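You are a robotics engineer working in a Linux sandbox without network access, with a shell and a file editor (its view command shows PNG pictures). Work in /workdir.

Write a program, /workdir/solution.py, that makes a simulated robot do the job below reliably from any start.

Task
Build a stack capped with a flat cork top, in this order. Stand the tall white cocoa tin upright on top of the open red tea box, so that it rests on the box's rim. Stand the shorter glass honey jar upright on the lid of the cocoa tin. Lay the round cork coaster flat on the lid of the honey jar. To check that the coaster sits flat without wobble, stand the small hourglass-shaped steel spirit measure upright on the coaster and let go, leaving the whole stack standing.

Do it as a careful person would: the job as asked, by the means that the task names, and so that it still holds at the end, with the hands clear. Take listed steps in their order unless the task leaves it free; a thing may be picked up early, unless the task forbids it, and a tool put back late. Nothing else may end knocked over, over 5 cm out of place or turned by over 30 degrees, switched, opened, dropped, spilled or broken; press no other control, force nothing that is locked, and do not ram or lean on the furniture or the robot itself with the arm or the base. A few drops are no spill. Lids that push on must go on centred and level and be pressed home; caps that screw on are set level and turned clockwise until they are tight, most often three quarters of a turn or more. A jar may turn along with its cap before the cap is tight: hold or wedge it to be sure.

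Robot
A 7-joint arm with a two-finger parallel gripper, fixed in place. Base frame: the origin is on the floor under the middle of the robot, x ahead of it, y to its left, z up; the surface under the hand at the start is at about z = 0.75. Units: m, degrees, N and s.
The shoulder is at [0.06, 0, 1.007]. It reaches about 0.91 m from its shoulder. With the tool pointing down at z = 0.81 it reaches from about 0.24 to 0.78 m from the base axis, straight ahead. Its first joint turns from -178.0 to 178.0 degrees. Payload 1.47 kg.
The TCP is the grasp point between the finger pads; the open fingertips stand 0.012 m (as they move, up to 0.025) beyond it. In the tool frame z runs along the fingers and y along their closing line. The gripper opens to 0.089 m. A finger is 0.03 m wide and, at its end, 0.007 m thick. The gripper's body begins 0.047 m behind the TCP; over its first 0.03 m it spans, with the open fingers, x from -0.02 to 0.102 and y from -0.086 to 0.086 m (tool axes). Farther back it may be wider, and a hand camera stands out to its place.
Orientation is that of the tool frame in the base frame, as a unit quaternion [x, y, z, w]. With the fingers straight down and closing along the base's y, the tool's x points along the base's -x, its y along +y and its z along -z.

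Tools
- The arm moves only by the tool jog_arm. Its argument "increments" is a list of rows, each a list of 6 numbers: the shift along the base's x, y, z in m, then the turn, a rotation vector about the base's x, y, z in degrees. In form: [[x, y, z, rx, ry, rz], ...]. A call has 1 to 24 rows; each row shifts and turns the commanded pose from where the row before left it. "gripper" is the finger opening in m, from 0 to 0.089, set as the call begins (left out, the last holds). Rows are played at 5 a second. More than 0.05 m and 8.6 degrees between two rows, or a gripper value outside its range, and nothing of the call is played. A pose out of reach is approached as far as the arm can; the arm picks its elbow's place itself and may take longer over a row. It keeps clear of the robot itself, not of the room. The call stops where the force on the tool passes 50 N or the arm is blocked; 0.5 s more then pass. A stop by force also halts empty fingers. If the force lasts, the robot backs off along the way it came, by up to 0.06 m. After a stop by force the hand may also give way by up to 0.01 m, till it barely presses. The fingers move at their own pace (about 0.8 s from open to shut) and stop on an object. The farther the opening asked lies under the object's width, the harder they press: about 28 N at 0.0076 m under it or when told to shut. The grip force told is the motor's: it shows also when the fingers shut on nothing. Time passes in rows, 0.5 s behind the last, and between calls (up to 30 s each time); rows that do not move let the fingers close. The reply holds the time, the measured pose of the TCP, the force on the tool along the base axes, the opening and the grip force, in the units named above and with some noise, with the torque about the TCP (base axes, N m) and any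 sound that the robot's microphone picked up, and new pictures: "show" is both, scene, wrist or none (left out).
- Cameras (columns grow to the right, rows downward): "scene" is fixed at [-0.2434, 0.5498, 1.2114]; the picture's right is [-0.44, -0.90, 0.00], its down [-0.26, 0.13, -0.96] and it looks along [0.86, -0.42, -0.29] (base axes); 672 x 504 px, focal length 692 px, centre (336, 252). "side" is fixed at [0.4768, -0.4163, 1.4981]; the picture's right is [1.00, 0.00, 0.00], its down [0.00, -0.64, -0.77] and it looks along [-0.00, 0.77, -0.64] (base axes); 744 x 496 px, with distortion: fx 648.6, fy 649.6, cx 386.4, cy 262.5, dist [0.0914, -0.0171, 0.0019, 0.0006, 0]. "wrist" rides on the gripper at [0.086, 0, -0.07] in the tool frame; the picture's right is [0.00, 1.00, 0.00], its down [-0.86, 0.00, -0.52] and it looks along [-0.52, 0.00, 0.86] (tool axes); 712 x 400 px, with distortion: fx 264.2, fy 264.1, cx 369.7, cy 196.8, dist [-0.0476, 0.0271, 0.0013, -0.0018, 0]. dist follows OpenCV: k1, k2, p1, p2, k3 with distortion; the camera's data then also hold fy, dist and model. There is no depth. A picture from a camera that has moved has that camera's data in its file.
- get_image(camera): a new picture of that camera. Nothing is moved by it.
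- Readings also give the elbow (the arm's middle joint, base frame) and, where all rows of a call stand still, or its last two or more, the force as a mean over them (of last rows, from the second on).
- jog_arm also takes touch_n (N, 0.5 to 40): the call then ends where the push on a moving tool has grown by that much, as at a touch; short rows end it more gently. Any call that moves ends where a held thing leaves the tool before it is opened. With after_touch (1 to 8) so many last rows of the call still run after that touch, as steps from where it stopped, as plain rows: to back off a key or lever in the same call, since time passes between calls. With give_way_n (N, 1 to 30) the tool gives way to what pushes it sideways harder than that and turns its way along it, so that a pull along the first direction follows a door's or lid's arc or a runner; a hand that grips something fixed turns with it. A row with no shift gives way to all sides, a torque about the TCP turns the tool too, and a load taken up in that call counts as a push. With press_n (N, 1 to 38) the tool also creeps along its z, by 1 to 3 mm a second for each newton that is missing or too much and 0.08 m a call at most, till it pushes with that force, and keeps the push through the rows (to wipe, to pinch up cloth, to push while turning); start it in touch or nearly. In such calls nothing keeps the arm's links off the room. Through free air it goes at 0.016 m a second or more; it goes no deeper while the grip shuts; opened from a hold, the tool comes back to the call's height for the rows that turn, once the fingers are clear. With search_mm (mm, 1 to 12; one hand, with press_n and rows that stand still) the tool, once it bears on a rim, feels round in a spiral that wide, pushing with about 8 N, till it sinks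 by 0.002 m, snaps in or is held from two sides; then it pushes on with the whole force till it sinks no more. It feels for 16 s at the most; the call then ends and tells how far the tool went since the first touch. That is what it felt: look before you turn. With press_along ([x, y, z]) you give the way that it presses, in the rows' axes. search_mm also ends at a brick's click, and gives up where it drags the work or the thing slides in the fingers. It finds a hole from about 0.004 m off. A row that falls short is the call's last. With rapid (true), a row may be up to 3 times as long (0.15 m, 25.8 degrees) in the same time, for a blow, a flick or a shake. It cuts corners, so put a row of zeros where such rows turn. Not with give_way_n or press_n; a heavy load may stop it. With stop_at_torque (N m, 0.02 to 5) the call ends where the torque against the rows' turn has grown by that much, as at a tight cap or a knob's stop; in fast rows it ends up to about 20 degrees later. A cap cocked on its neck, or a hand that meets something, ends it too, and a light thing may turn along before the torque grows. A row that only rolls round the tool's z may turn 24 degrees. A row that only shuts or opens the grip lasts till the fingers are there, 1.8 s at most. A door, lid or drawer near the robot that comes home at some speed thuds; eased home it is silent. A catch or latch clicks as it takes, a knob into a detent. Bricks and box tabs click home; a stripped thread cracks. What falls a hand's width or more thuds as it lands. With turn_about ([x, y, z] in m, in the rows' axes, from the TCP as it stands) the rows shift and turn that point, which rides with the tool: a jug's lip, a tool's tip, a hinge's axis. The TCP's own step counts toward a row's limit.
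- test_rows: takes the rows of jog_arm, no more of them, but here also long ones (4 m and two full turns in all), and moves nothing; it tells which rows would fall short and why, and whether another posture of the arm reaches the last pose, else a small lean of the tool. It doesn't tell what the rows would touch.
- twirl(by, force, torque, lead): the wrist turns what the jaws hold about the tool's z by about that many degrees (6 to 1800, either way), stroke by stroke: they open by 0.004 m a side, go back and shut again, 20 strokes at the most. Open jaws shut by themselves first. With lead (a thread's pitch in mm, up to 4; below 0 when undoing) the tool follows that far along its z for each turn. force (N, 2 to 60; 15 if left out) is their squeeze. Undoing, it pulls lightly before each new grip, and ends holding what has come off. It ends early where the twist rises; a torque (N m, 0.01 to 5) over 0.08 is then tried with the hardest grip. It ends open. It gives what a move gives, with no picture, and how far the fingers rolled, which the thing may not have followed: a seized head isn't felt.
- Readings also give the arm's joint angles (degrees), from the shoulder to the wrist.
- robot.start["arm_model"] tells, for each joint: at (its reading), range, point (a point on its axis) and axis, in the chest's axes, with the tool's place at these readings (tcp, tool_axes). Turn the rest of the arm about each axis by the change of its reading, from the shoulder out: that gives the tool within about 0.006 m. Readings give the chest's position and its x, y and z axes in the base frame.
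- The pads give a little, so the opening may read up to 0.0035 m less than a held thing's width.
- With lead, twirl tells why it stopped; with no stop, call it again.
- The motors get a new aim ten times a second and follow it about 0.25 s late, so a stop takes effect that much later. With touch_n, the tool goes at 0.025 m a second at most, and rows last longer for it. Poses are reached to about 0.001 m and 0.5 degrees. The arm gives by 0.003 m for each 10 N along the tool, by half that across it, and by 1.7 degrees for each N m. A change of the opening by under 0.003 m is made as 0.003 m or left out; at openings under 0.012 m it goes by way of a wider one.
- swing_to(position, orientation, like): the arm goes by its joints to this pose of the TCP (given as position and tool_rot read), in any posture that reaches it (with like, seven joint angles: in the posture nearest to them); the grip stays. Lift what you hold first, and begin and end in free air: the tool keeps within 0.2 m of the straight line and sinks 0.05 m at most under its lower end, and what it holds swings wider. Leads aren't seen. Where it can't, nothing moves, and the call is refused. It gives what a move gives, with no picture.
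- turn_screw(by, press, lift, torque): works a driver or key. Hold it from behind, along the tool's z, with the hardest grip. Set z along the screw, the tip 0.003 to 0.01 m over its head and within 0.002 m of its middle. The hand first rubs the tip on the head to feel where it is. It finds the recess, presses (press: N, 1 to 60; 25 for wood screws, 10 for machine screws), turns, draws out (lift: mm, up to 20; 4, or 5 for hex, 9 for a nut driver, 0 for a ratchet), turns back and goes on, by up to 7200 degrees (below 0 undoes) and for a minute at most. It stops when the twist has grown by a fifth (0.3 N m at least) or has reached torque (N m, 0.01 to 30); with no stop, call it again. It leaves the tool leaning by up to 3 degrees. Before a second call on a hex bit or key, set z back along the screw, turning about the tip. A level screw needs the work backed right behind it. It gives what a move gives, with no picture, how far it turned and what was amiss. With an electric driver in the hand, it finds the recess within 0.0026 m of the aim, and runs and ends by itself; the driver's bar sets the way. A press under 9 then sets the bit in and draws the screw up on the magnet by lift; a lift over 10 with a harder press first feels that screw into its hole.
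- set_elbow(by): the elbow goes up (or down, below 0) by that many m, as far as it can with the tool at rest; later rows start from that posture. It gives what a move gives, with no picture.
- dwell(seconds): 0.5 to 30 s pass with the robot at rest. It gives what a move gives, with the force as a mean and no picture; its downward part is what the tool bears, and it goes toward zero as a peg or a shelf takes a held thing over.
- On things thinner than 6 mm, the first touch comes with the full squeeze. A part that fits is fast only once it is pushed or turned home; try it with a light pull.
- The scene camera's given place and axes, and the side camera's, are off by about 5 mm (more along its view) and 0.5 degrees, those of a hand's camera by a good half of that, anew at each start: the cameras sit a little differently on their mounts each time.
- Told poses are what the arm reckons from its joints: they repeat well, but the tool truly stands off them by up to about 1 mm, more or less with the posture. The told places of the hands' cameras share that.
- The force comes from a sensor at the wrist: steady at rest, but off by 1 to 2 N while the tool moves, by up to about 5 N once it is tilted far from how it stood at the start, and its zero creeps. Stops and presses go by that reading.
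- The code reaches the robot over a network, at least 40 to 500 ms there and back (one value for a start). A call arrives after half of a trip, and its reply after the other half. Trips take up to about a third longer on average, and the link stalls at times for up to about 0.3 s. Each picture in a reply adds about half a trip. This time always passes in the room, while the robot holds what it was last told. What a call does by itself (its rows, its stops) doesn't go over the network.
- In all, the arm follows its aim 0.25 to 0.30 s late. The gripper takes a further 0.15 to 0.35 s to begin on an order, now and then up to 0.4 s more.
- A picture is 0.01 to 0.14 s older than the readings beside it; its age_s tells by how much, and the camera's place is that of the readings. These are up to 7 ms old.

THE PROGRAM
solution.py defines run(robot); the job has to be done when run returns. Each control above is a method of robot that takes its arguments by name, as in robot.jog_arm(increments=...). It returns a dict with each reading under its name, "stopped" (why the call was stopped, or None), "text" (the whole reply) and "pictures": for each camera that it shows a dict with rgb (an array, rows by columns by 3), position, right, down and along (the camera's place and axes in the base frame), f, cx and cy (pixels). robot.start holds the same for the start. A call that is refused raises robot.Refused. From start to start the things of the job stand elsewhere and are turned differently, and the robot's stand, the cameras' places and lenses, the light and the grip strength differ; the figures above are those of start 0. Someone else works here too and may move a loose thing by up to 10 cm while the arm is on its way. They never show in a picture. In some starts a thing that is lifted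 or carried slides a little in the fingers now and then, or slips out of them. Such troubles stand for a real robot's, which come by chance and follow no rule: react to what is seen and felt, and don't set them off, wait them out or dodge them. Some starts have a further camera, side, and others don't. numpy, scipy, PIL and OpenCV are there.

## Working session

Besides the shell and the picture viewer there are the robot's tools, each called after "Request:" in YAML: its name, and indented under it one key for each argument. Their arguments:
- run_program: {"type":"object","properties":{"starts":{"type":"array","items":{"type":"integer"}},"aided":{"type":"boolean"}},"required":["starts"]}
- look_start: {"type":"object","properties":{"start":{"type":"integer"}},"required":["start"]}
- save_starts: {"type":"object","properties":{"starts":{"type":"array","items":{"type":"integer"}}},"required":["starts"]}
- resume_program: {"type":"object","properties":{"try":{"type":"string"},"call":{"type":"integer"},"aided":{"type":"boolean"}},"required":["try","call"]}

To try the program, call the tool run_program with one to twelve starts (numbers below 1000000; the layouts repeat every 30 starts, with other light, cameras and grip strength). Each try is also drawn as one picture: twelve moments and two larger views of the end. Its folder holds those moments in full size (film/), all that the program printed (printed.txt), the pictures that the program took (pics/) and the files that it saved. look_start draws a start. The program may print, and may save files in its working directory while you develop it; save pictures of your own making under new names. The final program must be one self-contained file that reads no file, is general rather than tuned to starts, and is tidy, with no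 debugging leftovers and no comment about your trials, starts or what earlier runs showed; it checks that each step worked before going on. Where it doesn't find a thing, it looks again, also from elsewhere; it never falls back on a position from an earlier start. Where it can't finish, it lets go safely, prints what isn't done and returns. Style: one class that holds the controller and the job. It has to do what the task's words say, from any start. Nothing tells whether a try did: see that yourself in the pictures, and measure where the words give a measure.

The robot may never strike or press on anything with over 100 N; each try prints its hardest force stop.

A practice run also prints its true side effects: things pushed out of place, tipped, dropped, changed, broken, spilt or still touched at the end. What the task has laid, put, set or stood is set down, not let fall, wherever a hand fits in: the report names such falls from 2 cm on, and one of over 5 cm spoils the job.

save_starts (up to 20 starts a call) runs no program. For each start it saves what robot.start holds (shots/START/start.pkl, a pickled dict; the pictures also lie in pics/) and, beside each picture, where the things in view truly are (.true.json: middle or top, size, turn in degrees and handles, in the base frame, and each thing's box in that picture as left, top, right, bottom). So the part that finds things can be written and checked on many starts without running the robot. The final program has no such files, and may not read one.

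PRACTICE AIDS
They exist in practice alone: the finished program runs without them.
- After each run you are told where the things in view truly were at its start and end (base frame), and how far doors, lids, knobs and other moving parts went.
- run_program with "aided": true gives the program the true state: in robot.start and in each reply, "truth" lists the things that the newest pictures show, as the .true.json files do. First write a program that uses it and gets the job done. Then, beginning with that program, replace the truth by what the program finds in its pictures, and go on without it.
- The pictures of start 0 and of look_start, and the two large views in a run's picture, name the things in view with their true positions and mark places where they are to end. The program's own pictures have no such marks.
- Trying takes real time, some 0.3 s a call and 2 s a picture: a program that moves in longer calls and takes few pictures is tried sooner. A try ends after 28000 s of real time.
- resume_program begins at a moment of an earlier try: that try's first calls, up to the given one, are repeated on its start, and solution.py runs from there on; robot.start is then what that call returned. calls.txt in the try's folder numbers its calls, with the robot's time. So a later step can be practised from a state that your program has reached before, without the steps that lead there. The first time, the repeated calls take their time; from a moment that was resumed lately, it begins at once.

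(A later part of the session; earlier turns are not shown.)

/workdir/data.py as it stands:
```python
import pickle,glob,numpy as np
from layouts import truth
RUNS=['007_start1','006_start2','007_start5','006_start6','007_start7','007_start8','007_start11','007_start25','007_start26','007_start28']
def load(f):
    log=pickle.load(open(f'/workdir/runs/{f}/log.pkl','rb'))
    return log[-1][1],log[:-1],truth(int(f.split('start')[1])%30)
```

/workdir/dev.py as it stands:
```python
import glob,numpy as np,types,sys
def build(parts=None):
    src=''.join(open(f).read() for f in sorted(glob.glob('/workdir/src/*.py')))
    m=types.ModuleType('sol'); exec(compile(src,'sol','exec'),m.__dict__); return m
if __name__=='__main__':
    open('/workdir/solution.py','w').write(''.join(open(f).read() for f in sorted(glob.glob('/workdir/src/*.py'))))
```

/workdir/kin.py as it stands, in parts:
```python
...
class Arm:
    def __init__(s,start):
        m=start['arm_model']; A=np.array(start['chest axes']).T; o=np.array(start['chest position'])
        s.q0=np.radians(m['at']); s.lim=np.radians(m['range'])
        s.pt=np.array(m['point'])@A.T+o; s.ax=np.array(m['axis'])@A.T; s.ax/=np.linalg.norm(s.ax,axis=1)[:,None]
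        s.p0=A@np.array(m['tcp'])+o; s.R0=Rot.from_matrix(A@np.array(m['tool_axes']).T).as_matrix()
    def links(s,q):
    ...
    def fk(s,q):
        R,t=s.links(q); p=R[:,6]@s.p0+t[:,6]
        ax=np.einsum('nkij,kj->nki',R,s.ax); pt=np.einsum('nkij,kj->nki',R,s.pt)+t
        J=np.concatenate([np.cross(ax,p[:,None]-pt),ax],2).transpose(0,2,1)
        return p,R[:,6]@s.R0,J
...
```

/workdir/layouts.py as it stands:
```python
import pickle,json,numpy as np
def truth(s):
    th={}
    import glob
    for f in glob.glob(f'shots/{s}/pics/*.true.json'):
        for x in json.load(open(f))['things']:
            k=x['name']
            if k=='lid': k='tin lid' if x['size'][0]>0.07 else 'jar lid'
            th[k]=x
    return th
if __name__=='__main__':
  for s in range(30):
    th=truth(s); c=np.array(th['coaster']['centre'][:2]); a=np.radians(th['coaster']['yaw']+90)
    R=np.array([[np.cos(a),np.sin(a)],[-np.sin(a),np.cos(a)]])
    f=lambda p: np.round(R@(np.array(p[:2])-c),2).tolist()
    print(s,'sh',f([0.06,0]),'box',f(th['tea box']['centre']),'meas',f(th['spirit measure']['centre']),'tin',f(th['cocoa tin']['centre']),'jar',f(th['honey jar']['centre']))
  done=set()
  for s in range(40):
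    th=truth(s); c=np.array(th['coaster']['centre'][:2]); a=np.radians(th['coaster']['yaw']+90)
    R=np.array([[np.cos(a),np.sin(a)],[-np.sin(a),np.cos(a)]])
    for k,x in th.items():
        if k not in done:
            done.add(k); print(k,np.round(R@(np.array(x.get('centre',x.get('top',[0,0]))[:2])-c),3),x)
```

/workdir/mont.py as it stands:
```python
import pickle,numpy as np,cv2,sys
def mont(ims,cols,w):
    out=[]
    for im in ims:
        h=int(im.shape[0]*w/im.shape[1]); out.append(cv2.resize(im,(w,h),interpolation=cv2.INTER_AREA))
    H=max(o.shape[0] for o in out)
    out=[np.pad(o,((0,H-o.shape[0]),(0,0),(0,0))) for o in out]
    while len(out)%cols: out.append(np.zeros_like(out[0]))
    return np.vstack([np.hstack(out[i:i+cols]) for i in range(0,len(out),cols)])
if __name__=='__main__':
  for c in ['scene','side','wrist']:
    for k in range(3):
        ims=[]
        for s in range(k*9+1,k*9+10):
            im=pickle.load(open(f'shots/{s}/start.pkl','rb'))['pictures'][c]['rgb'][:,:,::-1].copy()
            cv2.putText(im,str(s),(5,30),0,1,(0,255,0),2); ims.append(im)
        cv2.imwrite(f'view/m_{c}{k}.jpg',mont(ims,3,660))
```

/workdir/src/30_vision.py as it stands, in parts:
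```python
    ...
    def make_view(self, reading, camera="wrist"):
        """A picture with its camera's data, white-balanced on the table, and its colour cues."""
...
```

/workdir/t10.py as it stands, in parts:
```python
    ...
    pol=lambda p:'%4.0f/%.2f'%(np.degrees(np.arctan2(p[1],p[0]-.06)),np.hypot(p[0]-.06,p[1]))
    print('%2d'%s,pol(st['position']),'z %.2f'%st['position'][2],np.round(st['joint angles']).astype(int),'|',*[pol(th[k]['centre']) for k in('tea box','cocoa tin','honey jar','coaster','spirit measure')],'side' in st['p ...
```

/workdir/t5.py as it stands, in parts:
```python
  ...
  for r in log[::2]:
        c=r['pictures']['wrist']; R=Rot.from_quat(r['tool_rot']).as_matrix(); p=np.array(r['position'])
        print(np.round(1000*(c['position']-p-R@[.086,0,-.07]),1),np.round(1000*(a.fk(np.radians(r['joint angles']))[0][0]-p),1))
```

View /workdir/view/a.jpg

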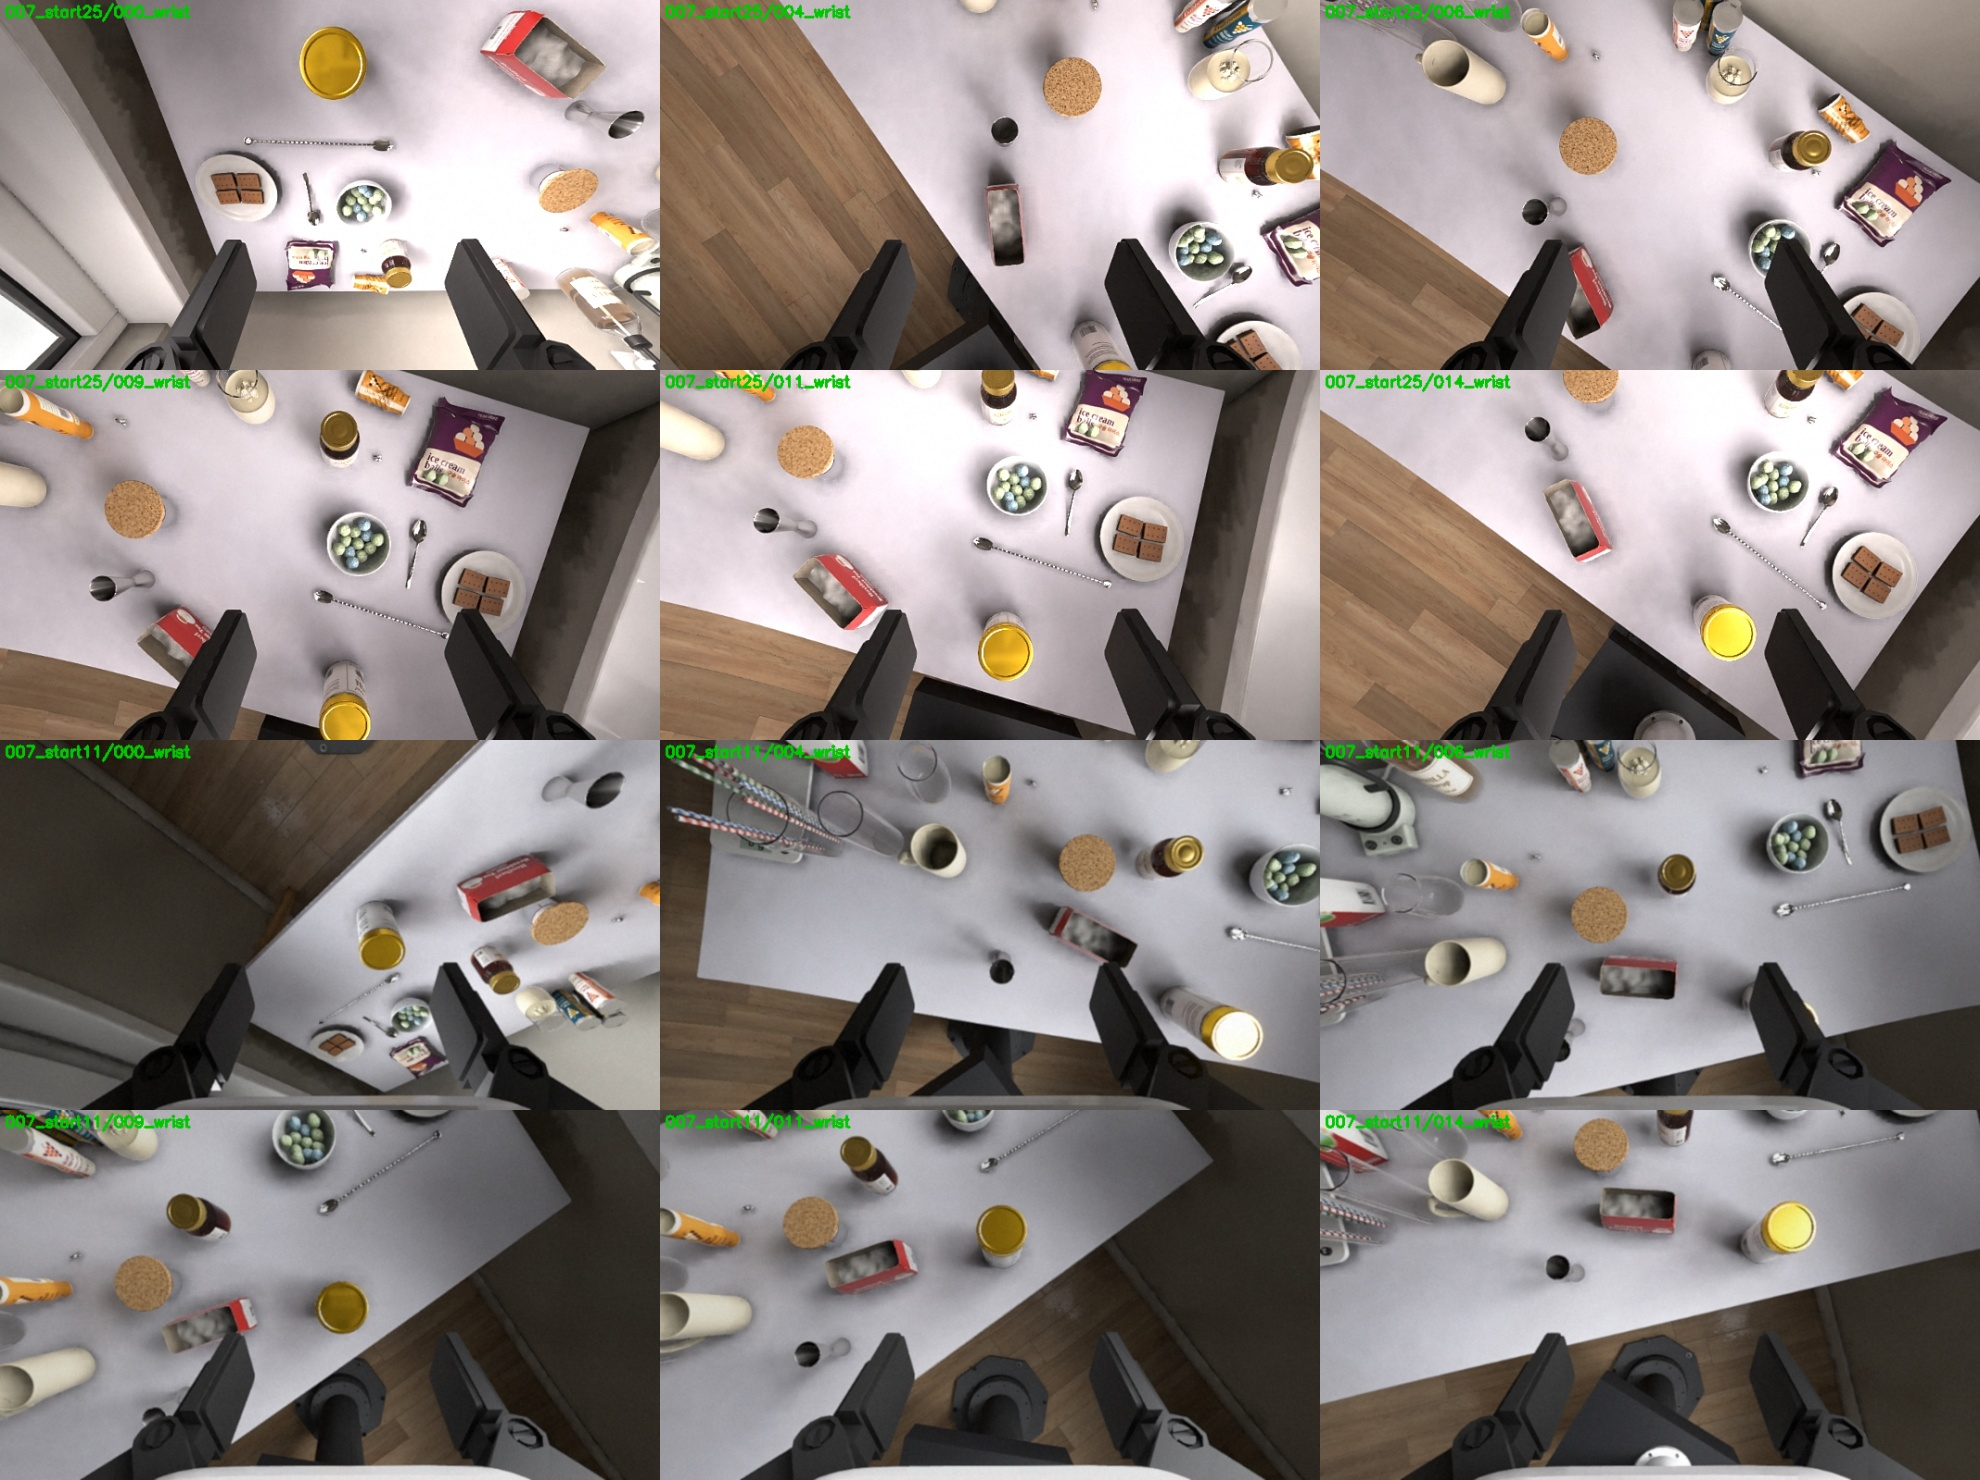

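```bash
cd /workdir && cat > src/00_head.py <<'E'
"""Stack a cocoa tin, a honey jar, a cork coaster and a spirit measure on a tea box."""
from collections import namedtuple
from types import SimpleNamespace

import cv2
import numpy as np
from scipy import ndimage
from scipy.optimize import least_squares
from scipy.spatial.transform import Rotation

TABLE = 0.75
UP = np.array([0.0, 0.0, 1.0])
OPEN = 0.089

BOX, TIN, JAR, COASTER, MEASURE = "tea box", "cocoa tin", "honey jar", "coaster", "spirit measure"
STACK = [BOX, TIN, JAR, COASTER, MEASURE]

# radius: of the top outline; skirt: how far that outline goes down; body: the widest radius;
# width, depth: where the fingers hold it, under its top; colour: how its top looks from above.
Shape = namedtuple("Shape", "radius skirt body height width depth colour")
SHAPES = {
    BOX: Shape(None, 0.0, 0.043, 0.078, None, None, "dark"),
    TIN: Shape(0.040, 0.018, 0.043, 0.129, 0.085, 0.016, "gold"),
    JAR: Shape(0.0286, 0.014, 0.035, 0.099, 0.070, 0.030, "gold"),
    COASTER: Shape(0.0495, 0.005, 0.050, 0.006, 0.006, 0.003, "cork"),
    MEASURE: Shape(0.021, 0.0, 0.022, 0.088, 0.042, 0.008, "dark"),
}
BOX_RIM = (0.064, 0.0255)  # half length and half width
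PINCH_OPENING = 0.03  # for going over and under the coaster's edge
PINCH_REACH = 0.061  # from the TCP to the middle of the pinched coaster
PEDESTAL = 0.03  # radius of what the coaster lies on

# Spheres that cover the arm: last joint that moves it, x, y, z from the shoulder at zero angles, radius.
ARM_SPHERES = np.array([
    (1, 0, 0, 0.1, 0.075), (1, 0, 0, 0.18, 0.06), (2, 0.03, 0, 0.24, 0.06),
    (2, 0.053, 0.05, 0.293, 0.06), (2, 0.053, -0.05, 0.293, 0.06),
    (3, -0.01, 0.05, 0.36, 0.06), (3, -0.01, -0.05, 0.36, 0.06), (3, -0.025, 0, 0.42, 0.05),
    (4, -0.025, 0, 0.47, 0.048), (4, -0.025, -0.01, 0.515, 0.048),
    (4, -0.025, -0.05, 0.57, 0.042), (4, -0.025, -0.05, 0.636, 0.05),
    (5, -0.025, 0.015, 0.636, 0.055), (5, -0.063, 0, 0.636, 0.05),
    (5, -0.101, 0, 0.63, 0.052), (5, -0.101, 0, 0.675, 0.046), (5, -0.101, 0, 0.715, 0.046)])
# Spheres that cover the hand: share of the opening that adds to y, x, y, z in the tool frame, radius.
HAND_SPHERES = np.array(
    [(0, -0.042, 0, -0.1, 0.032), (0, 0.087, 0, -0.083, 0.028), (0, 0.055, 0, -0.108, 0.018)]
    + [(side * share, 0, side * y, z, radius) for side in (-1, 1) for share, y, z, radius in (
        (0, 0.02, -0.135, 0.04), (0, 0.02, -0.1, 0.04), (0, 0.028, -0.068, 0.031),
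        (0.35, 0.033, -0.048, 0.022), (0.5, 0.004, -0.01, 0.017), (0.5, 0.004, 0.01, 0.017))])
# Joint angles within which the arm neither stretches straight nor folds onto itself.
WORKING_RANGE = np.radians([(-175, 175), (-116, 118), (-175, 175), (28, 165), (-175, 175), (-85, 170), (-175, 175)])
BEHIND = -0.09  # the stand's fittings and the unseen room lie behind this x

# The map of the room: its cell, its lowest corner and its cells along x, y and z.
CELL, MAP_CORNER, MAP_SIZE = 0.01, np.array([-0.3, -0.8, TABLE + 0.01]), (140, 180, 36)


class StackBuilder:
    """Controller and job. A thing's place is [x, y, z of its top, yaw]; a setback is a RuntimeError."""

E
cat > src/10_base.py <<'E'
    def __init__(self, robot):
        self.robot = robot
        self.reading = robot.start
        self.random = np.random.default_rng(0)
        self.load_arm(robot.start)

        position, rotation = self.pose_of(robot.start)
        self.mount = rotation.T @ (robot.start["pictures"]["wrist"]["position"] - position)
        self.mount_error = np.zeros(6)

        self.voxels = np.moveaxis(np.indices(MAP_SIZE, np.float32), 0, -1) * CELL + MAP_CORNER
        self.free = np.zeros(MAP_SIZE, bool)
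        self.clutter = np.full(MAP_SIZE[:2], TABLE)
        self.room_distance = np.ones(MAP_SIZE)

        self.places = {}
        self.stacked = [BOX]
        self.held = None

    # ------------------------------------------------------------------ geometry

    @staticmethod
    def pose_of(reading):
        return np.array(reading["position"]), Rotation.from_quat(reading["tool_rot"]).as_matrix()

    @property
    def pose(self):
        return self.pose_of(self.reading)

    @property
    def joints(self):
        return np.radians(self.reading["joint angles"])

    @staticmethod
    def tool_axes(azimuth, pitch, roll=0.0):
        """Tool orientations (degrees): pitch 0 points down, 90 along the azimuth; roll 0 has the camera in front."""
        angles = np.stack(np.broadcast_arrays(azimuth, 180 - np.asarray(pitch), 180 + np.asarray(roll)), axis=-1)
        return Rotation.from_euler("ZYZ", angles, degrees=True).as_matrix()

    @staticmethod
    def turned(rotation, turn):
        return Rotation.from_rotvec(turn).as_matrix() @ rotation

    @staticmethod
    def turn_between(rotation, goal):
        return Rotation.from_matrix(goal @ np.swapaxes(rotation, -1, -2)).as_rotvec()

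    def azimuth_of(self, point):
        return np.degrees(np.arctan2(point[..., 1] - self.shoulder[1], point[..., 0] - self.shoulder[0]))

    @staticmethod
    def fingertip(opening):
        """How far the fingertips stand beyond the TCP; they advance as they shut."""
        return 0.025 - 0.013 * (opening / OPEN) ** 2.5

    @staticmethod
    def side_distance(name, place, points):
        """Level distances of points from a thing's side; the box counts as a rounded bar."""
        offset = points[..., :2] - place[:2]
        if name == BOX:
            along = np.array([np.cos(place[3]), np.sin(place[3])])
            offset = offset - np.clip(offset @ along, -0.04, 0.04)[..., None] * along
        return np.linalg.norm(offset, axis=-1) - SHAPES[name].body

    # ------------------------------------------------------------------ the arm's model

    def load_arm(self, start):
        model = start["arm_model"]
        chest, origin = np.array(start["chest axes"]).T, np.array(start["chest position"])
        self.model_joints = np.radians(model["at"])
        self.pivots = np.array(model["point"]) @ chest.T + origin
        self.spins = np.array(model["axis"]) @ chest.T
        self.spins /= np.linalg.norm(self.spins, axis=1, keepdims=True)
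        self.model_tcp = chest @ model["tcp"] + origin
        self.model_tool = Rotation.from_matrix(chest @ np.array(model["tool_axes"]).T).as_matrix()
        self.shoulder = self.pivots[0]

        self.sphere_links = ARM_SPHERES[:, 0].astype(int)
        turns, shifts = (part[0, self.sphere_links] for part in self.link_motions(np.zeros((1, 7))))
        self.sphere_centres = np.einsum("kji,kj->ki", turns, self.shoulder + ARM_SPHERES[:, 1:4] @ chest.T - shifts)

    def link_motions(self, joints):
        """Each link's turn and shift from the modelled posture, for many postures at once."""
        turn, shift, turns, shifts = np.eye(3), 0.0, [], []
        for angle, spin, pivot in zip((joints - self.model_joints).T, self.spins, self.pivots):
            cross, angle = np.cross(np.eye(3), spin), angle[:, None, None]
            after = turn @ (np.eye(3) + np.sin(angle) * cross + (1 - np.cos(angle)) * (cross @ cross))
            turn, shift = after, shift + (turn - after) @ pivot
            turns.append(turn)
            shifts.append(shift)
        return np.stack(turns, axis=1), np.stack(shifts, axis=1)

    def forward(self, joints):
        """The tool's positions, orientations and Jacobians in these postures."""
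        turns, shifts = self.link_motions(joints)
        position = turns[:, 6] @ self.model_tcp + shifts[:, 6]
        spins = np.einsum("nkij,kj->nki", turns, self.spins)
        pivots = np.einsum("nkij,kj->nki", turns, self.pivots) + shifts
        jacobian = np.concatenate([np.cross(spins, position[:, None] - pivots), spins], axis=2)
        return position, turns[:, 6] @ self.model_tool, jacobian.transpose(0, 2, 1)

    def inverse(self, joints, position, rotation, rounds):
        """The nearest postures that reach the poses, and whether they do."""
        for _ in range(rounds):
            now, axes, jacobian = self.forward(joints)
            error = np.c_[position - now, self.turn_between(axes, rotation)]
            transposed = jacobian.transpose(0, 2, 1)
            step = (transposed @ np.linalg.solve(jacobian @ transposed + 1e-4 * np.eye(6), error[..., None]))[..., 0]
            step /= np.maximum(1, np.abs(step).max(axis=1, keepdims=True) / 0.4)
            joints = np.clip(joints + step, *WORKING_RANGE.T)
        return joints, np.linalg.norm(error, axis=1) < 0.002

    def clearance(self, joints, opening, touching=()):
        """The least gap round the arm in each posture; the hand may meet the things named in touching."""
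        turns, shifts = self.link_motions(joints)
        arm = np.einsum("nkij,kj->nki", turns[:, self.sphere_links], self.sphere_centres) + shifts[:, self.sphere_links]
        hand = (HAND_SPHERES[:, 1:4] + np.outer(HAND_SPHERES[:, 0], [0, opening, 0])) @ self.model_tool.T
        hand = (hand + self.model_tcp) @ turns[:, 6].transpose(0, 2, 1) + shifts[:, 6, None]
        points = np.concatenate([arm, hand], axis=1)
        links = np.r_[self.sphere_links, [6] * len(HAND_SPHERES)]

        cells = np.clip(np.round((points - MAP_CORNER) / CELL).astype(int), 0, np.array(MAP_SIZE) - 1)
        gaps = np.minimum(self.room_distance[cells[..., 0], cells[..., 1], cells[..., 2]], points[..., 0] - BEHIND)
        gaps = np.minimum(gaps, points[..., 2] - TABLE + 0.015)
        column = np.linalg.norm(np.minimum(points - self.shoulder, [9, 9, 9]) * [1, 1, 0], axis=-1)
        column = np.hypot(column, np.maximum(points[..., 2] - self.shoulder[2] - 0.05, 0)) - 0.1
        gaps = np.where(links > 3, np.minimum(gaps, column), gaps)
        for name, place in self.places.items():
            side, above = self.side_distance(name, place, points), points[..., 2] - place[2]
            gap = np.hypot(np.maximum(side, 0), np.maximum(above, 0))
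            gaps = np.where((links == 6) & (name in touching), gaps, np.minimum(gaps, gap))
        return (gaps - np.r_[ARM_SPHERES[:, 4], HAND_SPHERES[:, 4]]).min(axis=1)

    def strain(self, joints, opening, touching=()):
        """A cost for each posture: it grows near obstacles and joint limits, and is infinite at them."""
        gap = self.clearance(joints, opening, touching)
        margin = np.minimum(joints - WORKING_RANGE[:, 0], WORKING_RANGE[:, 1] - joints).min(axis=1)
        cost = 6 * np.maximum(1 - gap / 0.05, 0) ** 2 + 2 * np.maximum(1 - margin / 0.4, 0) ** 2 + 0.3 * joints[:, 2] ** 2
        return np.where((gap > 0.004) & (margin > 0.03), cost, np.inf)

    def postures(self, positions, rotations, seeds):
        """Postures that reach the poses, from several seeds each, and the pose that each belongs to."""
        index = np.repeat(np.arange(len(positions)), seeds)
        spread = np.radians([30, 20, 35, 20, 150, 80, 150]) * self.random.uniform(-1, 1, (len(index), 7))
        spread[::seeds] = 0
        joints = np.radians([0, 0, 0, 95, 0, 55, 0]) + spread
        joints[:, 0] += np.radians(self.azimuth_of(positions))[index]
        joints, reached = self.inverse(joints, positions[index], rotations[index], 35)
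        return joints[reached], index[reached]

    def trace(self, joints, position, rotation, opening, touching=()):
        """Follow straight strokes from postures to poses: the postures at their ends and their worst strain."""
        start, axes, _ = self.forward(joints)
        turn = self.turn_between(axes, rotation)
        length = max(np.linalg.norm(position - start, axis=1).max() / 0.03, np.linalg.norm(turn, axis=1).max() / 0.15)
        cost = np.zeros(len(joints))
        for share in np.linspace(0, 1, int(length) + 2)[1:]:
            before = joints
            joints, reached = self.inverse(joints, start + share * (position - start), self.turned(axes, share * turn), 3)
            smooth = reached & (np.abs(joints - before).max(axis=1) < 0.35)
            cost = np.maximum(cost, np.where(smooth, self.strain(joints, opening, touching), np.inf))
        return joints, cost

E
cat > src/20_plan.py <<'E'
    # ------------------------------------------------------------------ planning

    @staticmethod
    def grip_point(name, place, rotation):
        """Where the TCP is when the tool, turned like this, holds the thing at this place."""
        shape, fingers = SHAPES[name], rotation[..., 2]
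        if name == COASTER:
            return place[:3] - shape.depth * UP - PINCH_REACH * fingers
        steep = -fingers[..., 2:]
        palm_limit = (0.041 - shape.radius * np.sqrt(1 - np.minimum(steep ** 2, 1))) / steep
        return place[:3] - np.minimum(shape.depth, palm_limit) * UP

    def approach_point(self, name, rotation):
        """Where the TCP ends its approach: for the coaster, with the edge midway between the fingers."""
        place, fingers = self.places[name], rotation[..., 2]
        point = self.grip_point(name, place, rotation)
        if name == COASTER:
            point = point + SHAPES[name].body * (fingers - self.levelled(rotation)[..., 2])
        return point

    def levelled(self, rotation):
        """These orientations, tipped so that the fingers lie level."""
        fingers = rotation[..., 2]
        axis = np.cross(fingers, UP)
        return self.turned(rotation, axis / np.linalg.norm(axis, axis=-1, keepdims=True) * np.arcsin(-fingers[..., 2:]))

    def destination(self, name):
        """The thing's place on top of the stack."""
        return self.places[self.stacked[-1]] + [0, 0, SHAPES[name].height, 0]

    def carry_top(self, name):
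        """How high the thing's top is carried, so that its foot clears all that is on its way."""
        way = np.linspace(self.places[name][:2], self.destination(name)[:2], 30)
        cells = np.round((way - MAP_CORNER[:2]) / CELL).astype(int)
        tops = [ndimage.maximum_filter(self.clutter, 11)[cells[:, 0], cells[:, 1]].max()]
        tops += [place[2] for other, place in self.places.items()
                 if other != name and self.side_distance(other, place, way).min() < SHAPES[name].body + 0.04]
        return max(tops) + SHAPES[name].height + (0.08 if name == COASTER else 0.04)

    @staticmethod
    def open_width(name):
        return PINCH_OPENING if name == COASTER else OPEN

    def rate_carries(self, name, joints):
        """For postures that hold the lifted thing: the cost and the end orientation of the best way onto the stack."""
        turns = np.radians(np.arange(-160, 161, 20))
        count, opening, place = len(joints), self.open_width(name), self.destination(name)
        joints, turns = np.repeat(joints, len(turns), axis=0), np.tile(turns, count)
        lifted, rotation, _ = self.forward(joints)
        rotation = self.turned(rotation, turns[:, None] * UP)
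        goal = self.grip_point(name, place, rotation)
        joints, cost = self.trace(joints, np.c_[goal[:, :2], lifted[:, 2]], rotation, opening, [name])
        for position in (goal, goal - 0.09 * rotation[..., 2]):
            joints, more = self.trace(joints, position, rotation, opening, self.stacked + [name])
            cost = np.maximum(cost, more)
        cost = (cost + 0.15 * np.abs(turns)).reshape(count, -1)
        return cost.min(axis=1), rotation.reshape(count, -1, 3, 3)[np.arange(count), cost.argmin(axis=1)]

    def lifted_pose(self, name, position, rotation):
        """The pose in which the thing, gripped at this pose, is ready to be carried."""
        rise = self.carry_top(name) - self.places[name][2]
        return position + rise * UP, self.levelled(rotation) if name == COASTER else rotation

    def plan_pick(self, name):
        """The best grip from which the thing also gets onto the stack: its orientation and the posture above it."""
        if name == COASTER:
            choices = np.meshgrid(np.arange(0, 360, 10), [78, 71, 64, 57], [-90, 90])
        else:
            choices = np.meshgrid(np.arange(0, 360, 15), [0, 18, 35, 50] + [62] * (name != TIN), [0])
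        azimuth, pitch, roll = (choice.ravel() for choice in choices)
        rotations, opening = self.tool_axes(azimuth, pitch, roll), self.open_width(name)
        points = self.approach_point(name, rotations)
        joints, index = self.postures(points, rotations, 8)
        bias = (90 - pitch) / 12 if name == COASTER else (pitch / 45) ** 2
        cost = self.strain(joints, opening, [name])
        keep = np.flatnonzero(np.isfinite(cost))
        if not len(keep):
            raise RuntimeError(f"the hand cannot get at the {name}")
        joints, index, cost = joints[keep], index[keep], cost[keep]
        point, rotation = points[index], rotations[index]

        standoff = point - self.standoff(name) * rotation[..., 2]
        above, way_in = self.trace(joints, standoff, rotation, opening, [name])
        above, way_down = self.trace(above, standoff + (0.14 if name == COASTER else 0.05) * UP, rotation, opening)
        lifted, way_up = self.trace(joints, *self.lifted_pose(name, point, rotation), opening, [name])
        cost = np.max([cost, way_in, way_down, way_up], axis=0) + bias[index]
        cost += 0.05 * np.abs(above - self.joints).sum(axis=1)

        order = np.argsort(cost)[:np.isfinite(cost).sum()]
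        order = order[np.sort(np.unique(index[order] * 2 + (joints[order, 4] > 0), return_index=True)[1])]
        best, best_cost = None, np.inf
        for first in range(0, len(order), 30):
            batch = order[first:first + 30]
            if cost[batch[0]] >= best_cost:
                break
            total = cost[batch] + self.rate_carries(name, lifted[batch])[0]
            if total.min() < best_cost:
                best, best_cost = batch[total.argmin()], total.min()
        if best is None:
            raise RuntimeError(f"no grip brings the {name} onto the stack")
        self.debug = (best_cost, cost[best], azimuth[index[best]], pitch[index[best]], roll[index[best]], joints[best])  # DEBUG
        return rotation[best], above[best]

    @staticmethod
    def standoff(name):
        """How far before the end of its approach the hand takes its last look."""
        return 0.04 if name == COASTER else 0.075

E
cat > t11.py <<'E'
import dev,pickle,types,time,sys,numpy as np
from layouts import truth
m=dev.build(); np.set_printoptions(precision=0,suppress=True,linewidth=170)
KEY={m.BOX:'tea box',m.TIN:'tin lid',m.JAR:'jar lid',m.COASTER:'coaster',m.MEASURE:'spirit measure'}
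from scipy import ndimage
CL=[(-.03,.276,.06,.095),(-.01,.38,.035,.15),(0,.49,.05,.21),(.115,.18,.025,.1),(.24,-.12,.045,.1),(.05,-.39,.06,.05),(.13,.3,.04,.1)]
for s in map(int,sys.argv[1:]):
    st=pickle.load(open(f'shots/{s}/start.pkl','rb')); th=truth(s)
    b=m.StackBuilder(types.SimpleNamespace(start=st))
    b.places={n:np.r_[th[k]['centre'][:2],th[k]['foot_top_z'][1],np.radians(th[k]['yaw'])] for n,k in KEY.items()}
    c=b.places[m.COASTER]; a=c[3]+np.pi/2; R=np.array([[np.cos(a),-np.sin(a)],[np.sin(a),np.cos(a)]])
    for x,y,r,h in CL:
        b.clutter[np.linalg.norm(b.voxels[:,:,0,:2]-(c[:2]+R@[x,y]),axis=-1)<r+.01]=.75+h+.03
    b.room_distance=ndimage.distance_transform_edt(b.voxels[...,2]>b.clutter[...,None])*.01
    for n in m.STACK[1:]:
        t=time.time()
        try:
            R,q=b.plan_pick(n); d=b.debug
            print(s,'%-14s cost %.2f %.2f az %4d pitch %d roll %3d'%(n,d[0],d[1],(d[2]-b.azimuth_of(b.places[n])+180)%360-180,d[3],d[4]),np.degrees(d[5]),'gap %.3f %.1fs'%(b.clearance(d[5][None],b.open_width(n),[n])[0],time.time()-t))
        except RuntimeError as e: print(s,n,e)
        b.places[n]=b.destination(n); b.stacked.append(n)
E
export OMP_NUM_THREADS=1; python3 t11.py $(seq 0 14) > /tmp/a.txt & python3 t11.py $(seq 15 29) > /tmp/b.txt; wait; cat /tmp/a.txt /tmp/b.txt
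```

```text
0 cocoa tin      cost 0.62 0.60 az  142 pitch 0 roll   0 [  20.   12.  -13.  120.    4.   48. -145.] gap 0.077 0.9s
0 honey jar      cost 5.61 5.26 az   -5 pitch 50 roll   0 [ 55.  65. -24.  67.  66.   4. -40.] gap 0.011 0.3s
0 coaster        cost 6.04 5.93 az  -56 pitch 57 roll  90 [  75.   39.  -12.  101.  -71.   51. -141.] gap 0.015 0.9s
0 spirit measure cost 0.47 0.46 az  -16 pitch 18 roll   0 [ 49.  10.  -2. 137. -17.  17.  32.] gap 0.050 1.2s
1 cocoa tin      cost 0.62 0.51 az -130 pitch 0 roll   0 [-52.  18.   3. 112.  -1.  50. 131.] gap 0.052 1.0s
1 honey jar      cost 1.86 1.65 az  -97 pitch 0 roll   0 [-34.  47.  38.  82. -31.  61. 115.] gap 0.028 0.9s
1 coaster        cost 3.24 2.58 az  -43 pitch 78 roll -90 [ 53.  25.  -6. 139. -98.  72.  75.] gap 0.028 1.5s
1 spirit measure cost 0.26 0.25 az -133 pitch 18 roll   0 [ -5.  12.  10. 125. -16.  58. 150.] gap 0.068 1.0s
2 cocoa tin      cost 1.37 1.21 az  -82 pitch 18 roll   0 [ 39.   5.  -9. 130. -24.  47. 106.] gap 0.032 0.8s
2 honey jar      cost 2.06 2.02 az  134 pitch 18 roll   0 [  27.   34.   -2.   93.   14.   67. -146.] gap 0.057 1.6s
2 coaster        cost 2.46 2.41 az   63 pitch 78 roll  90 [ 15.  46.   3. 100.  80.  80. -56.] gap 0.028 1.3s
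2 spirit measure cost 0.38 0.08 az  116 pitch 0 roll   0 [  81.   15.   -2.  122.    1.   43. -117.] gap 0.055 1.0s
3 cocoa tin      cost 1.17 0.94 az  126 pitch 18 roll   0 [ -12.   38.    1.   80.   13.   75. -137.] gap 0.097 2.2s
3 honey jar      cost 2.03 1.97 az  142 pitch 18 roll   0 [  20.   33.   -2.   95.   12.   67. -152.] gap 0.057 1.6s
3 coaster        cost 2.43 2.41 az   63 pitch 78 roll  90 [ 15.  46.   3. 100.  80.  80. -56.] gap 0.028 1.3s
3 spirit measure cost 0.62 0.46 az -103 pitch 18 roll   0 [ 60.  20.   6. 115. -23.  54. 125.] gap 0.057 1.3s
4 cocoa tin      cost 0.65 0.59 az  101 pitch 0 roll   0 [  11.   20.  -24.  111.   11.   51. -109.] gap 0.101 0.8s
4 honey jar      cost 1.68 1.66 az   99 pitch 0 roll   0 [  25.   26.   -5.  109.    3.   46. -101.] gap 0.057 0.9s
4 coaster        cost 2.60 2.49 az  -46 pitch 71 roll  90 [  68.   32.    1.  120.  -99.   64. -119.] gap 0.036 1.3s
4 spirit measure cost 0.12 0.06 az   97 pitch 0 roll   0 [ 83.  18.  -1. 117.   0.  44. -98.] gap 0.051 1.2s
5 cocoa tin      cost 1.19 1.01 az  138 pitch 35 roll   0 [ -47.   17.    4.  114.   17.   80. -156.] gap 0.086 1.9s
5 honey jar      cost 2.55 2.29 az   58 pitch 35 roll   0 [ -6.  48.  -0.  79.  45.  48. -96.] gap 0.032 1.0s
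5 coaster        cost 2.52 2.37 az  -56 pitch 78 roll  90 [  42.   42.   14.  110.  -95.   84. -120.] gap 0.028 1.1s
5 spirit measure cost 1.67 1.61 az -114 pitch 50 roll   0 [ 62.  19.  -2. 123. -33.  79. 154.] gap 0.047 0.9s
6 cocoa tin      cost 0.67 0.61 az   -9 pitch 18 roll   0 [-4. 51. -1. 65. -4. 47. 13.] gap 0.068 0.5s
6 honey jar      cost 1.90 1.89 az   69 pitch 18 roll   0 [  4.  45.  -6.  78.  27.  55. -90.] gap 0.057 0.8s
6 coaster        cost 2.61 2.50 az  -41 pitch 71 roll  90 [  62.   36.   -1.  114. -105.   59. -121.] gap 0.036 1.3s
6 spirit measure cost 4.46 4.38 az   50 pitch 35 roll   0 [ 50.  39.  -2.  92.  51.  40. -94.] gap 0.011 0.3s
7 cocoa tin      cost 0.09 0.08 az  139 pitch 0 roll   0 [  15.    0.   -5.  135.    0.   45. -140.] gap 0.076 0.9s
7 honey jar      cost 1.49 1.36 az    0 pitch 18 roll   0 [29. 50.  0. 74.  0. 38. -1.] gap 0.042 0.9s
7 coaster        cost 2.76 2.58 az  -26 pitch 78 roll -90 [  72.   28.   -8.  135. -131.   63.   79.] gap 0.028 1.3s
7 spirit measure cost 0.24 0.19 az   81 pitch 0 roll   0 [ 80.  12.   4. 127.  -1.  41. -81.] gap 0.057 1.2s
8 cocoa tin      cost 0.97 0.96 az  131 pitch 18 roll   0 [  14.   33.   -1.   88.   13.   73. -142.] gap 0.097 1.5s
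8 honey jar      cost 1.90 1.74 az  -30 pitch 18 roll   0 [ 45.  49. -17.  77.   4.  40.  32.] gap 0.057 1.0s
8 coaster        cost 2.44 2.42 az   63 pitch 78 roll  90 [ 20.  53.  -1.  88.  83.  81. -50.] gap 0.028 1.3s
8 spirit measure cost 2.74 2.56 az  -38 pitch 35 roll   0 [ 73.  39. -20.  98. -32.  23.  73.] gap 0.024 0.6s
9 cocoa tin      cost 0.62 0.60 az  143 pitch 0 roll   0 [  34.   12.  -14.  120.    4.   48. -147.] gap 0.092 0.9s
9 honey jar      cost 1.57 1.32 az    9 pitch 35 roll   0 [ 38.  58.  -4.  67.  24.  22. -27.] gap 0.041 0.6s
9 coaster        cost 2.58 2.57 az   69 pitch 78 roll  90 [ 24.  58.   0.  78.  77.  85. -46.] gap 0.028 1.2s
9 spirit measure cost 1.35 1.16 az  -17 pitch 18 roll   0 [ 78.  26.  -0. 112. -12.  25.  28.] gap 0.033 0.8s
10 cocoa tin      cost 0.50 0.49 az  103 pitch 0 roll   0 [   2.   19.   -0.  110.    0.   51. -104.] gap 0.101 0.9s
10 honey jar      cost 1.76 1.65 az   -5 pitch 18 roll   0 [36. 50. -0. 73. -2. 39.  7.] gap 0.046 0.5s
10 coaster        cost 5.44 5.35 az  -56 pitch 57 roll  90 [  75.   39.  -12.  101.  -71.   51. -141.] gap 0.022 1.1s
10 spirit measure cost 0.08 0.06 az  105 pitch 0 roll   0 [  58.   17.    2.  119.   -1.   44. -105.] gap 0.061 1.2s
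11 cocoa tin      cost 0.71 0.70 az -114 pitch 0 roll   0 [  9.  16.   1. 115.  -0.  49. 114.] gap 0.101 1.1s
11 honey jar      cost 1.57 1.52 az   30 pitch 18 roll   0 [ 26.  49.   2.  75.  12.  42. -40.] gap 0.038 1.1s
11 coaster        cost 4.77 4.75 az   78 pitch 64 roll  90 [ 16.  59.   3.  68.  60.  82. -38.] gap 0.020 1.0s
11 spirit measure cost 0.53 0.47 az  -99 pitch 18 roll   0 [ 53.  13.   9. 125. -25.  50. 125.] gap 0.050 1.2s
12 cocoa tin      cost 0.57 0.56 az  108 pitch 0 roll   0 [  15.   25.   -4.  102.    2.   53. -110.] gap 0.101 1.0s
12 honey jar      cost 1.41 1.18 az   11 pitch 35 roll   0 [ 30.  59.   6.  67.   9.  21. -21.] gap 0.041 0.8s
12 coaster        cost 2.97 2.82 az   79 pitch 71 roll  90 [ 10.  68.  28.  62.  43.  79. -32.] gap 0.034 1.3s
12 spirit measure cost 0.12 0.08 az   86 pitch 0 roll   0 [ 77.  11.   2. 127.  -1.  41. -86.] gap 0.064 1.1s
13 cocoa tin      cost 0.80 0.51 az  110 pitch 18 roll   0 [  44.  -10.  -28.  145.   14.   54. -127.] gap 0.056 0.7s
13 honey jar      cost 2.09 1.88 az  -19 pitch 0 roll   0 [ 60.  49. -37.  80.  31.  62.   3.] gap 0.057 1.5s
13 coaster        cost 2.46 2.41 az   69 pitch 78 roll  90 [ 25.  51.  -4.  92.  79.  87. -53.] gap 0.028 1.3s
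13 spirit measure cost 0.48 0.13 az   21 pitch 0 roll   0 [ 84.  18.  -1. 118.   0.  44. -22.] gap 0.049 1.0s
14 cocoa tin      cost 0.53 0.53 az   88 pitch 0 roll   0 [ 31.  11.  -0. 121.   0.  47. -89.] gap 0.081 1.0s
14 honey jar      cost 2.54 2.22 az    5 pitch 35 roll   0 [ 20.  64.  31.  64. -42.  25.  15.] gap 0.028 0.7s
14 coaster        cost 2.83 2.82 az   79 pitch 71 roll  90 [ 24.  65.   1.  61.  65.  90. -38.] gap 0.036 1.4s
14 spirit measure cost 0.69 0.56 az   86 pitch 18 roll   0 [  72.   -3.  -16.  146.   26.   41. -115.] gap 0.042 1.2s
15 cocoa tin      cost 0.19 0.19 az  105 pitch 0 roll   0 [  19.   -4.   -5.  141.   -1.   44. -105.] gap 0.049 0.8s
15 honey jar      cost 5.54 5.53 az   32 pitch 18 roll   0 [ 28.  41.  -3.  88.  20.  37. -48.] gap 0.008 0.3s
15 coaster        cost 3.93 3.80 az  -31 pitch 71 roll -90 [  69.   32.  -13.  120. -118.   49.   68.] gap 0.026 1.4s
15 spirit measure cost 0.59 0.51 az -102 pitch 18 roll   0 [ 60.  11. -12. 128. -20.  49. 123.] gap 0.048 1.2s
16 cocoa tin      cost 0.41 0.33 az  101 pitch 0 roll   0 [ 40.  -9. -22. 144.  -5.  44. -98.] gap 0.063 0.9s
16 honey jar      cost 1.29 1.15 az   35 pitch 35 roll   0 [ 44.  48. -10.  80.  55.  34. -79.] gap 0.046 1.0s
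16 coaster        cost 2.67 2.59 az   80 pitch 71 roll  90 [ 23.  60.  17.  72.  52.  82. -40.] gap 0.034 1.4s
16 spirit measure cost 0.19 0.12 az   93 pitch 0 roll   0 [ 83.  -1. -12. 143.  -0.  38. -94.] gap 0.049 1.0s
17 cocoa tin      cost 0.44 0.44 az  137 pitch 18 roll   0 [  27.   -1.   -5.  135.   12.   61. -151.] gap 0.058 0.9s
17 honey jar      cost 1.30 1.27 az   -5 pitch 18 roll   0 [37. 50. -0. 74. -3. 38.  8.] gap 0.036 0.8s
17 coaster        cost 6.07 4.36 az   19 pitch 57 roll  90 [ 50.  19.  -6. 131. 135.  32. -63.] gap 0.028 1.2s
17 spirit measure cost 0.13 0.08 az   90 pitch 0 roll   0 [ 57.   7.   2. 134.  -0.  40. -91.] gap 0.068 1.3s
18 cocoa tin      cost 1.00 0.66 az  170 pitch 0 roll   0 [  93.  -42.  -80.  139.  -49.   61. -134.] gap 0.062 1.5s
18 honey jar      cost 2.77 2.43 az -148 pitch 18 roll   0 [ 35.  32. -21. 100.   3.  66. 149.] gap 0.057 2.1s
18 coaster        cost 2.66 2.64 az   78 pitch 78 roll  90 [ 14.  59.  -2.  77.  71.  94. -49.] gap 0.028 1.3s
18 spirit measure cost 1.80 1.70 az  -39 pitch 35 roll   0 [ 86.   9. -13. 138. -73.  22. 110.] gap 0.033 1.0s
19 cocoa tin      cost 0.99 0.99 az  125 pitch 18 roll   0 [   6.   28.   -2.   96.   16.   69. -139.] gap 0.074 1.5s
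19 honey jar      cost 2.09 2.09 az  124 pitch 18 roll   0 [  20.   39.    0.   86.   15.   68. -136.] gap 0.057 1.6s
19 coaster        cost 2.99 2.83 az  -50 pitch 71 roll  90 [  73.   35.    2.  115.  -93.   68. -122.] gap 0.036 1.3s
19 spirit measure cost 0.33 0.14 az   81 pitch 0 roll   0 [ 91.  -0.  -7. 142.  -0.  38. -81.] gap 0.046 1.1s
20 cocoa tin      cost 0.55 0.54 az  107 pitch 0 roll   0 [  -0.   22.   -2.  105.    1.   52. -108.] gap 0.101 0.9s
20 honey jar      cost 1.82 1.82 az   72 pitch 18 roll   0 [ 26.  43.   2.  83.  21.  53. -90.] gap 0.037 1.1s
20 coaster        cost 2.71 2.41 az  -26 pitch 78 roll  90 [  67.   27.   -3.  135. -131.   64. -103.] gap 0.028 1.4s
20 spirit measure cost 0.22 0.07 az  102 pitch 0 roll   0 [  78.   11.   -1.  127.    0.   41. -103.] gap 0.049 1.4s
21 cocoa tin      cost 1.06 0.98 az  146 pitch 18 roll   0 [   0.   32.   -1.   88.   10.   75. -154.] gap 0.097 1.4s
21 honey jar      cost 2.04 2.04 az  147 pitch 18 roll   0 [  30.   38.   -0.   86.    9.   72. -155.] gap 0.030 1.5s
21 coaster        cost 2.46 2.41 az   63 pitch 78 roll  90 [ 15.  46.   3. 100.  80.  80. -56.] gap 0.028 1.2s
21 spirit measure cost 0.18 0.11 az   92 pitch 0 roll   0 [ 84.  -1. -12. 143.  -0.  38. -93.] gap 0.058 1.0s
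22 cocoa tin      cost 0.72 0.71 az -117 pitch 0 roll   0 [ -1.  25.  -2. 101.   1.  54. 117.] gap 0.101 1.0s
22 honey jar      cost 2.13 2.11 az  -82 pitch 18 roll   0 [ 30.  44.  -3.  79. -19.  57.  98.] gap 0.031 0.9s
22 coaster        cost 2.90 2.71 az  -21 pitch 78 roll -90 [  49.   31.    6.  127. -141.   63.   74.] gap 0.028 1.4s
22 spirit measure cost 1.49 1.16 az   23 pitch 18 roll   0 [ 83.  41. -41.  98.  51.  42. -58.] gap 0.040 1.1s
23 cocoa tin      cost 0.64 0.64 az  138 pitch 0 roll   0 [  14.   38.   -4.   81.    3.   61. -141.] gap 0.070 1.0s
23 honey jar      cost 1.90 1.89 az  -19 pitch 0 roll   0 [ 28.  23. -10. 113.   5.  44.  15.] gap 0.026 1.0s
23 coaster        cost 2.69 2.60 az   63 pitch 78 roll  90 [ 14.  62.  13.  74.  73.  74. -42.] gap 0.028 1.3s
23 spirit measure cost 0.48 0.46 az    0 pitch 18 roll   0 [ 60.  23.  -0. 118.  -0.  21.   0.] gap 0.060 1.2s
24 cocoa tin      cost 0.73 0.72 az   48 pitch 18 roll   0 [ -9.  45.   2.  73.  16.  52. -61.] gap 0.097 1.0s
24 honey jar      cost 2.85 2.84 az   33 pitch 18 roll   0 [ 23.  46.   2.  80.  14.  40. -45.] gap 0.021 0.7s
24 coaster        cost 2.52 2.40 az  -26 pitch 78 roll  90 [  56.   32.    5.  125. -134.   64. -108.] gap 0.028 1.4s
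24 spirit measure cost 0.46 0.25 az  131 pitch 18 roll   0 [  28.    0.   -1.  140.   15.   54. -148.] gap 0.053 1.2s
25 cocoa tin      cost 1.00 0.70 az  163 pitch 18 roll   0 [  80.  -34.  -65.  147.  -25.   69. -143.] gap 0.065 1.1s
25 honey jar      cost 1.83 1.71 az   -1 pitch 18 roll   0 [19. 50. -3. 73.  2. 39.  1.] gap 0.057 0.9s
25 coaster        cost 2.74 2.68 az   53 pitch 71 roll  90 [ 30.  50.  -6.  89.  92.  68. -46.] gap 0.036 1.3s
25 spirit measure cost 4.54 4.52 az   78 pitch 50 roll   0 [  47.   45.   -8.   85.   60.   72. -126.] gap 0.014 0.4s
26 cocoa tin      cost 0.75 0.70 az -107 pitch 0 roll   0 [  4.  28.  -2.  97.   1.  55. 107.] gap 0.101 1.1s
26 honey jar      cost 2.46 2.31 az  -48 pitch 35 roll   0 [ 31.  53.  14.  71. -56.  48.  89.] gap 0.027 0.3s
26 coaster        cost 2.55 2.48 az   48 pitch 78 roll -90 [ 21.  48.  -0.  96. 100.  68. 126.] gap 0.028 1.3s
26 spirit measure cost 2.99 2.63 az   68 pitch 62 roll   0 [   2.   59.   47.   88.   32.   47. -113.] gap 0.061 0.4s
27 cocoa tin      cost 0.58 0.56 az  122 pitch 0 roll   0 [   1.   29.   -4.   95.    2.   56. -123.] gap 0.091 0.9s
27 honey jar      cost 1.67 1.66 az  120 pitch 0 roll   0 [  17.   15.   -2.  125.    1.   40. -121.] gap 0.035 1.0s
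27 coaster        cost 2.77 2.77 az   73 pitch 71 roll  90 [ 20.  58.   0.  74.  69.  84. -42.] gap 0.032 1.2s
27 spirit measure cost 0.18 0.11 az  102 pitch 0 roll   0 [  76.    2.  -13.  140.    1.   38. -102.] gap 0.057 1.1s
28 cocoa tin      cost 1.32 1.22 az   78 pitch 35 roll   0 [  12.    6.    0.  133.   45.   54. -124.] gap 0.043 3.1s
28 honey jar      cost 2.72 2.70 az   44 pitch 35 roll   0 [ 11.  31.  -0. 108.  59.  31. -98.] gap 0.059 3.1s
28 coaster        cost 2.42 2.42 az  -26 pitch 78 roll  90 [  54.   38.    6.  115. -134.   60. -112.] gap 0.028 1.6s
28 spirit measure cost 1.61 1.44 az   79 pitch 50 roll   0 [  26.    9.  -10.  139.   58.   64. -146.] gap 0.072 2.4s
29 cocoa tin      cost 0.48 0.48 az  139 pitch 0 roll   0 [   9.   21.    1.  107.   -0.   52. -140.] gap 0.063 0.9s
29 honey jar      cost 1.55 1.55 az  140 pitch 0 roll   0 [  27.   36.   -3.   92.    2.   52. -142.] gap 0.057 1.0s
29 coaster        cost 2.62 2.40 az  -30 pitch 78 roll  90 [  61.   34.    6.  122. -127.   65. -111.] gap 0.028 1.3s
29 spirit measure cost 0.80 0.55 az  -51 pitch 18 roll   0 [ 86.  29.  -1. 104. -23.  38.  72.] gap 0.043 1.0s
```

```bash
cd /workdir && cat > t12.py <<'E'
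from data import *; import dev,time,types,sys,cv2
from scipy import ndimage
from mont import mont
m=dev.build()
def bare(v):
    s=cv2.GaussianBlur(v.rgb,(0,0),1.3); g=s.mean(2)
    slope=np.hypot(cv2.Sobel(s,-1,1,0,scale=.125),cv2.Sobel(s,-1,0,1,scale=.125)).max(2)
    plain=(np.ptp(s,axis=2)<.09*g)&(slope<.016)&(g>.4)&(v.usable>0)
    plain=cv2.erode(plain.astype(np.uint8),np.ones((3,3)))
    n,l,st,_=cv2.connectedComponentsWithStats(plain,connectivity=4)
    return plain*(st[l,4]>3000)
ims=[]
for f in sys.argv[1:]:
    st,log,th=load(f); b=m.StackBuilder(types.SimpleNamespace(start=st))
    for t,r in [log[0],log[1],log[3]]:
        v=b.make_view(r); k=bare(v); im=r['pictures']['wrist']['rgb'][...,::-1].copy(); im[k>0]=im[k>0]*[.6,1,.6]; ims.append(im)
cv2.imwrite('view/a.jpg',mont(ims,3,660))
E
python3 t12.py 007_start25 007_start11 007_start5 007_start28 007_start7
```

```text
(no output)
```

View /workdir/view/a.jpg

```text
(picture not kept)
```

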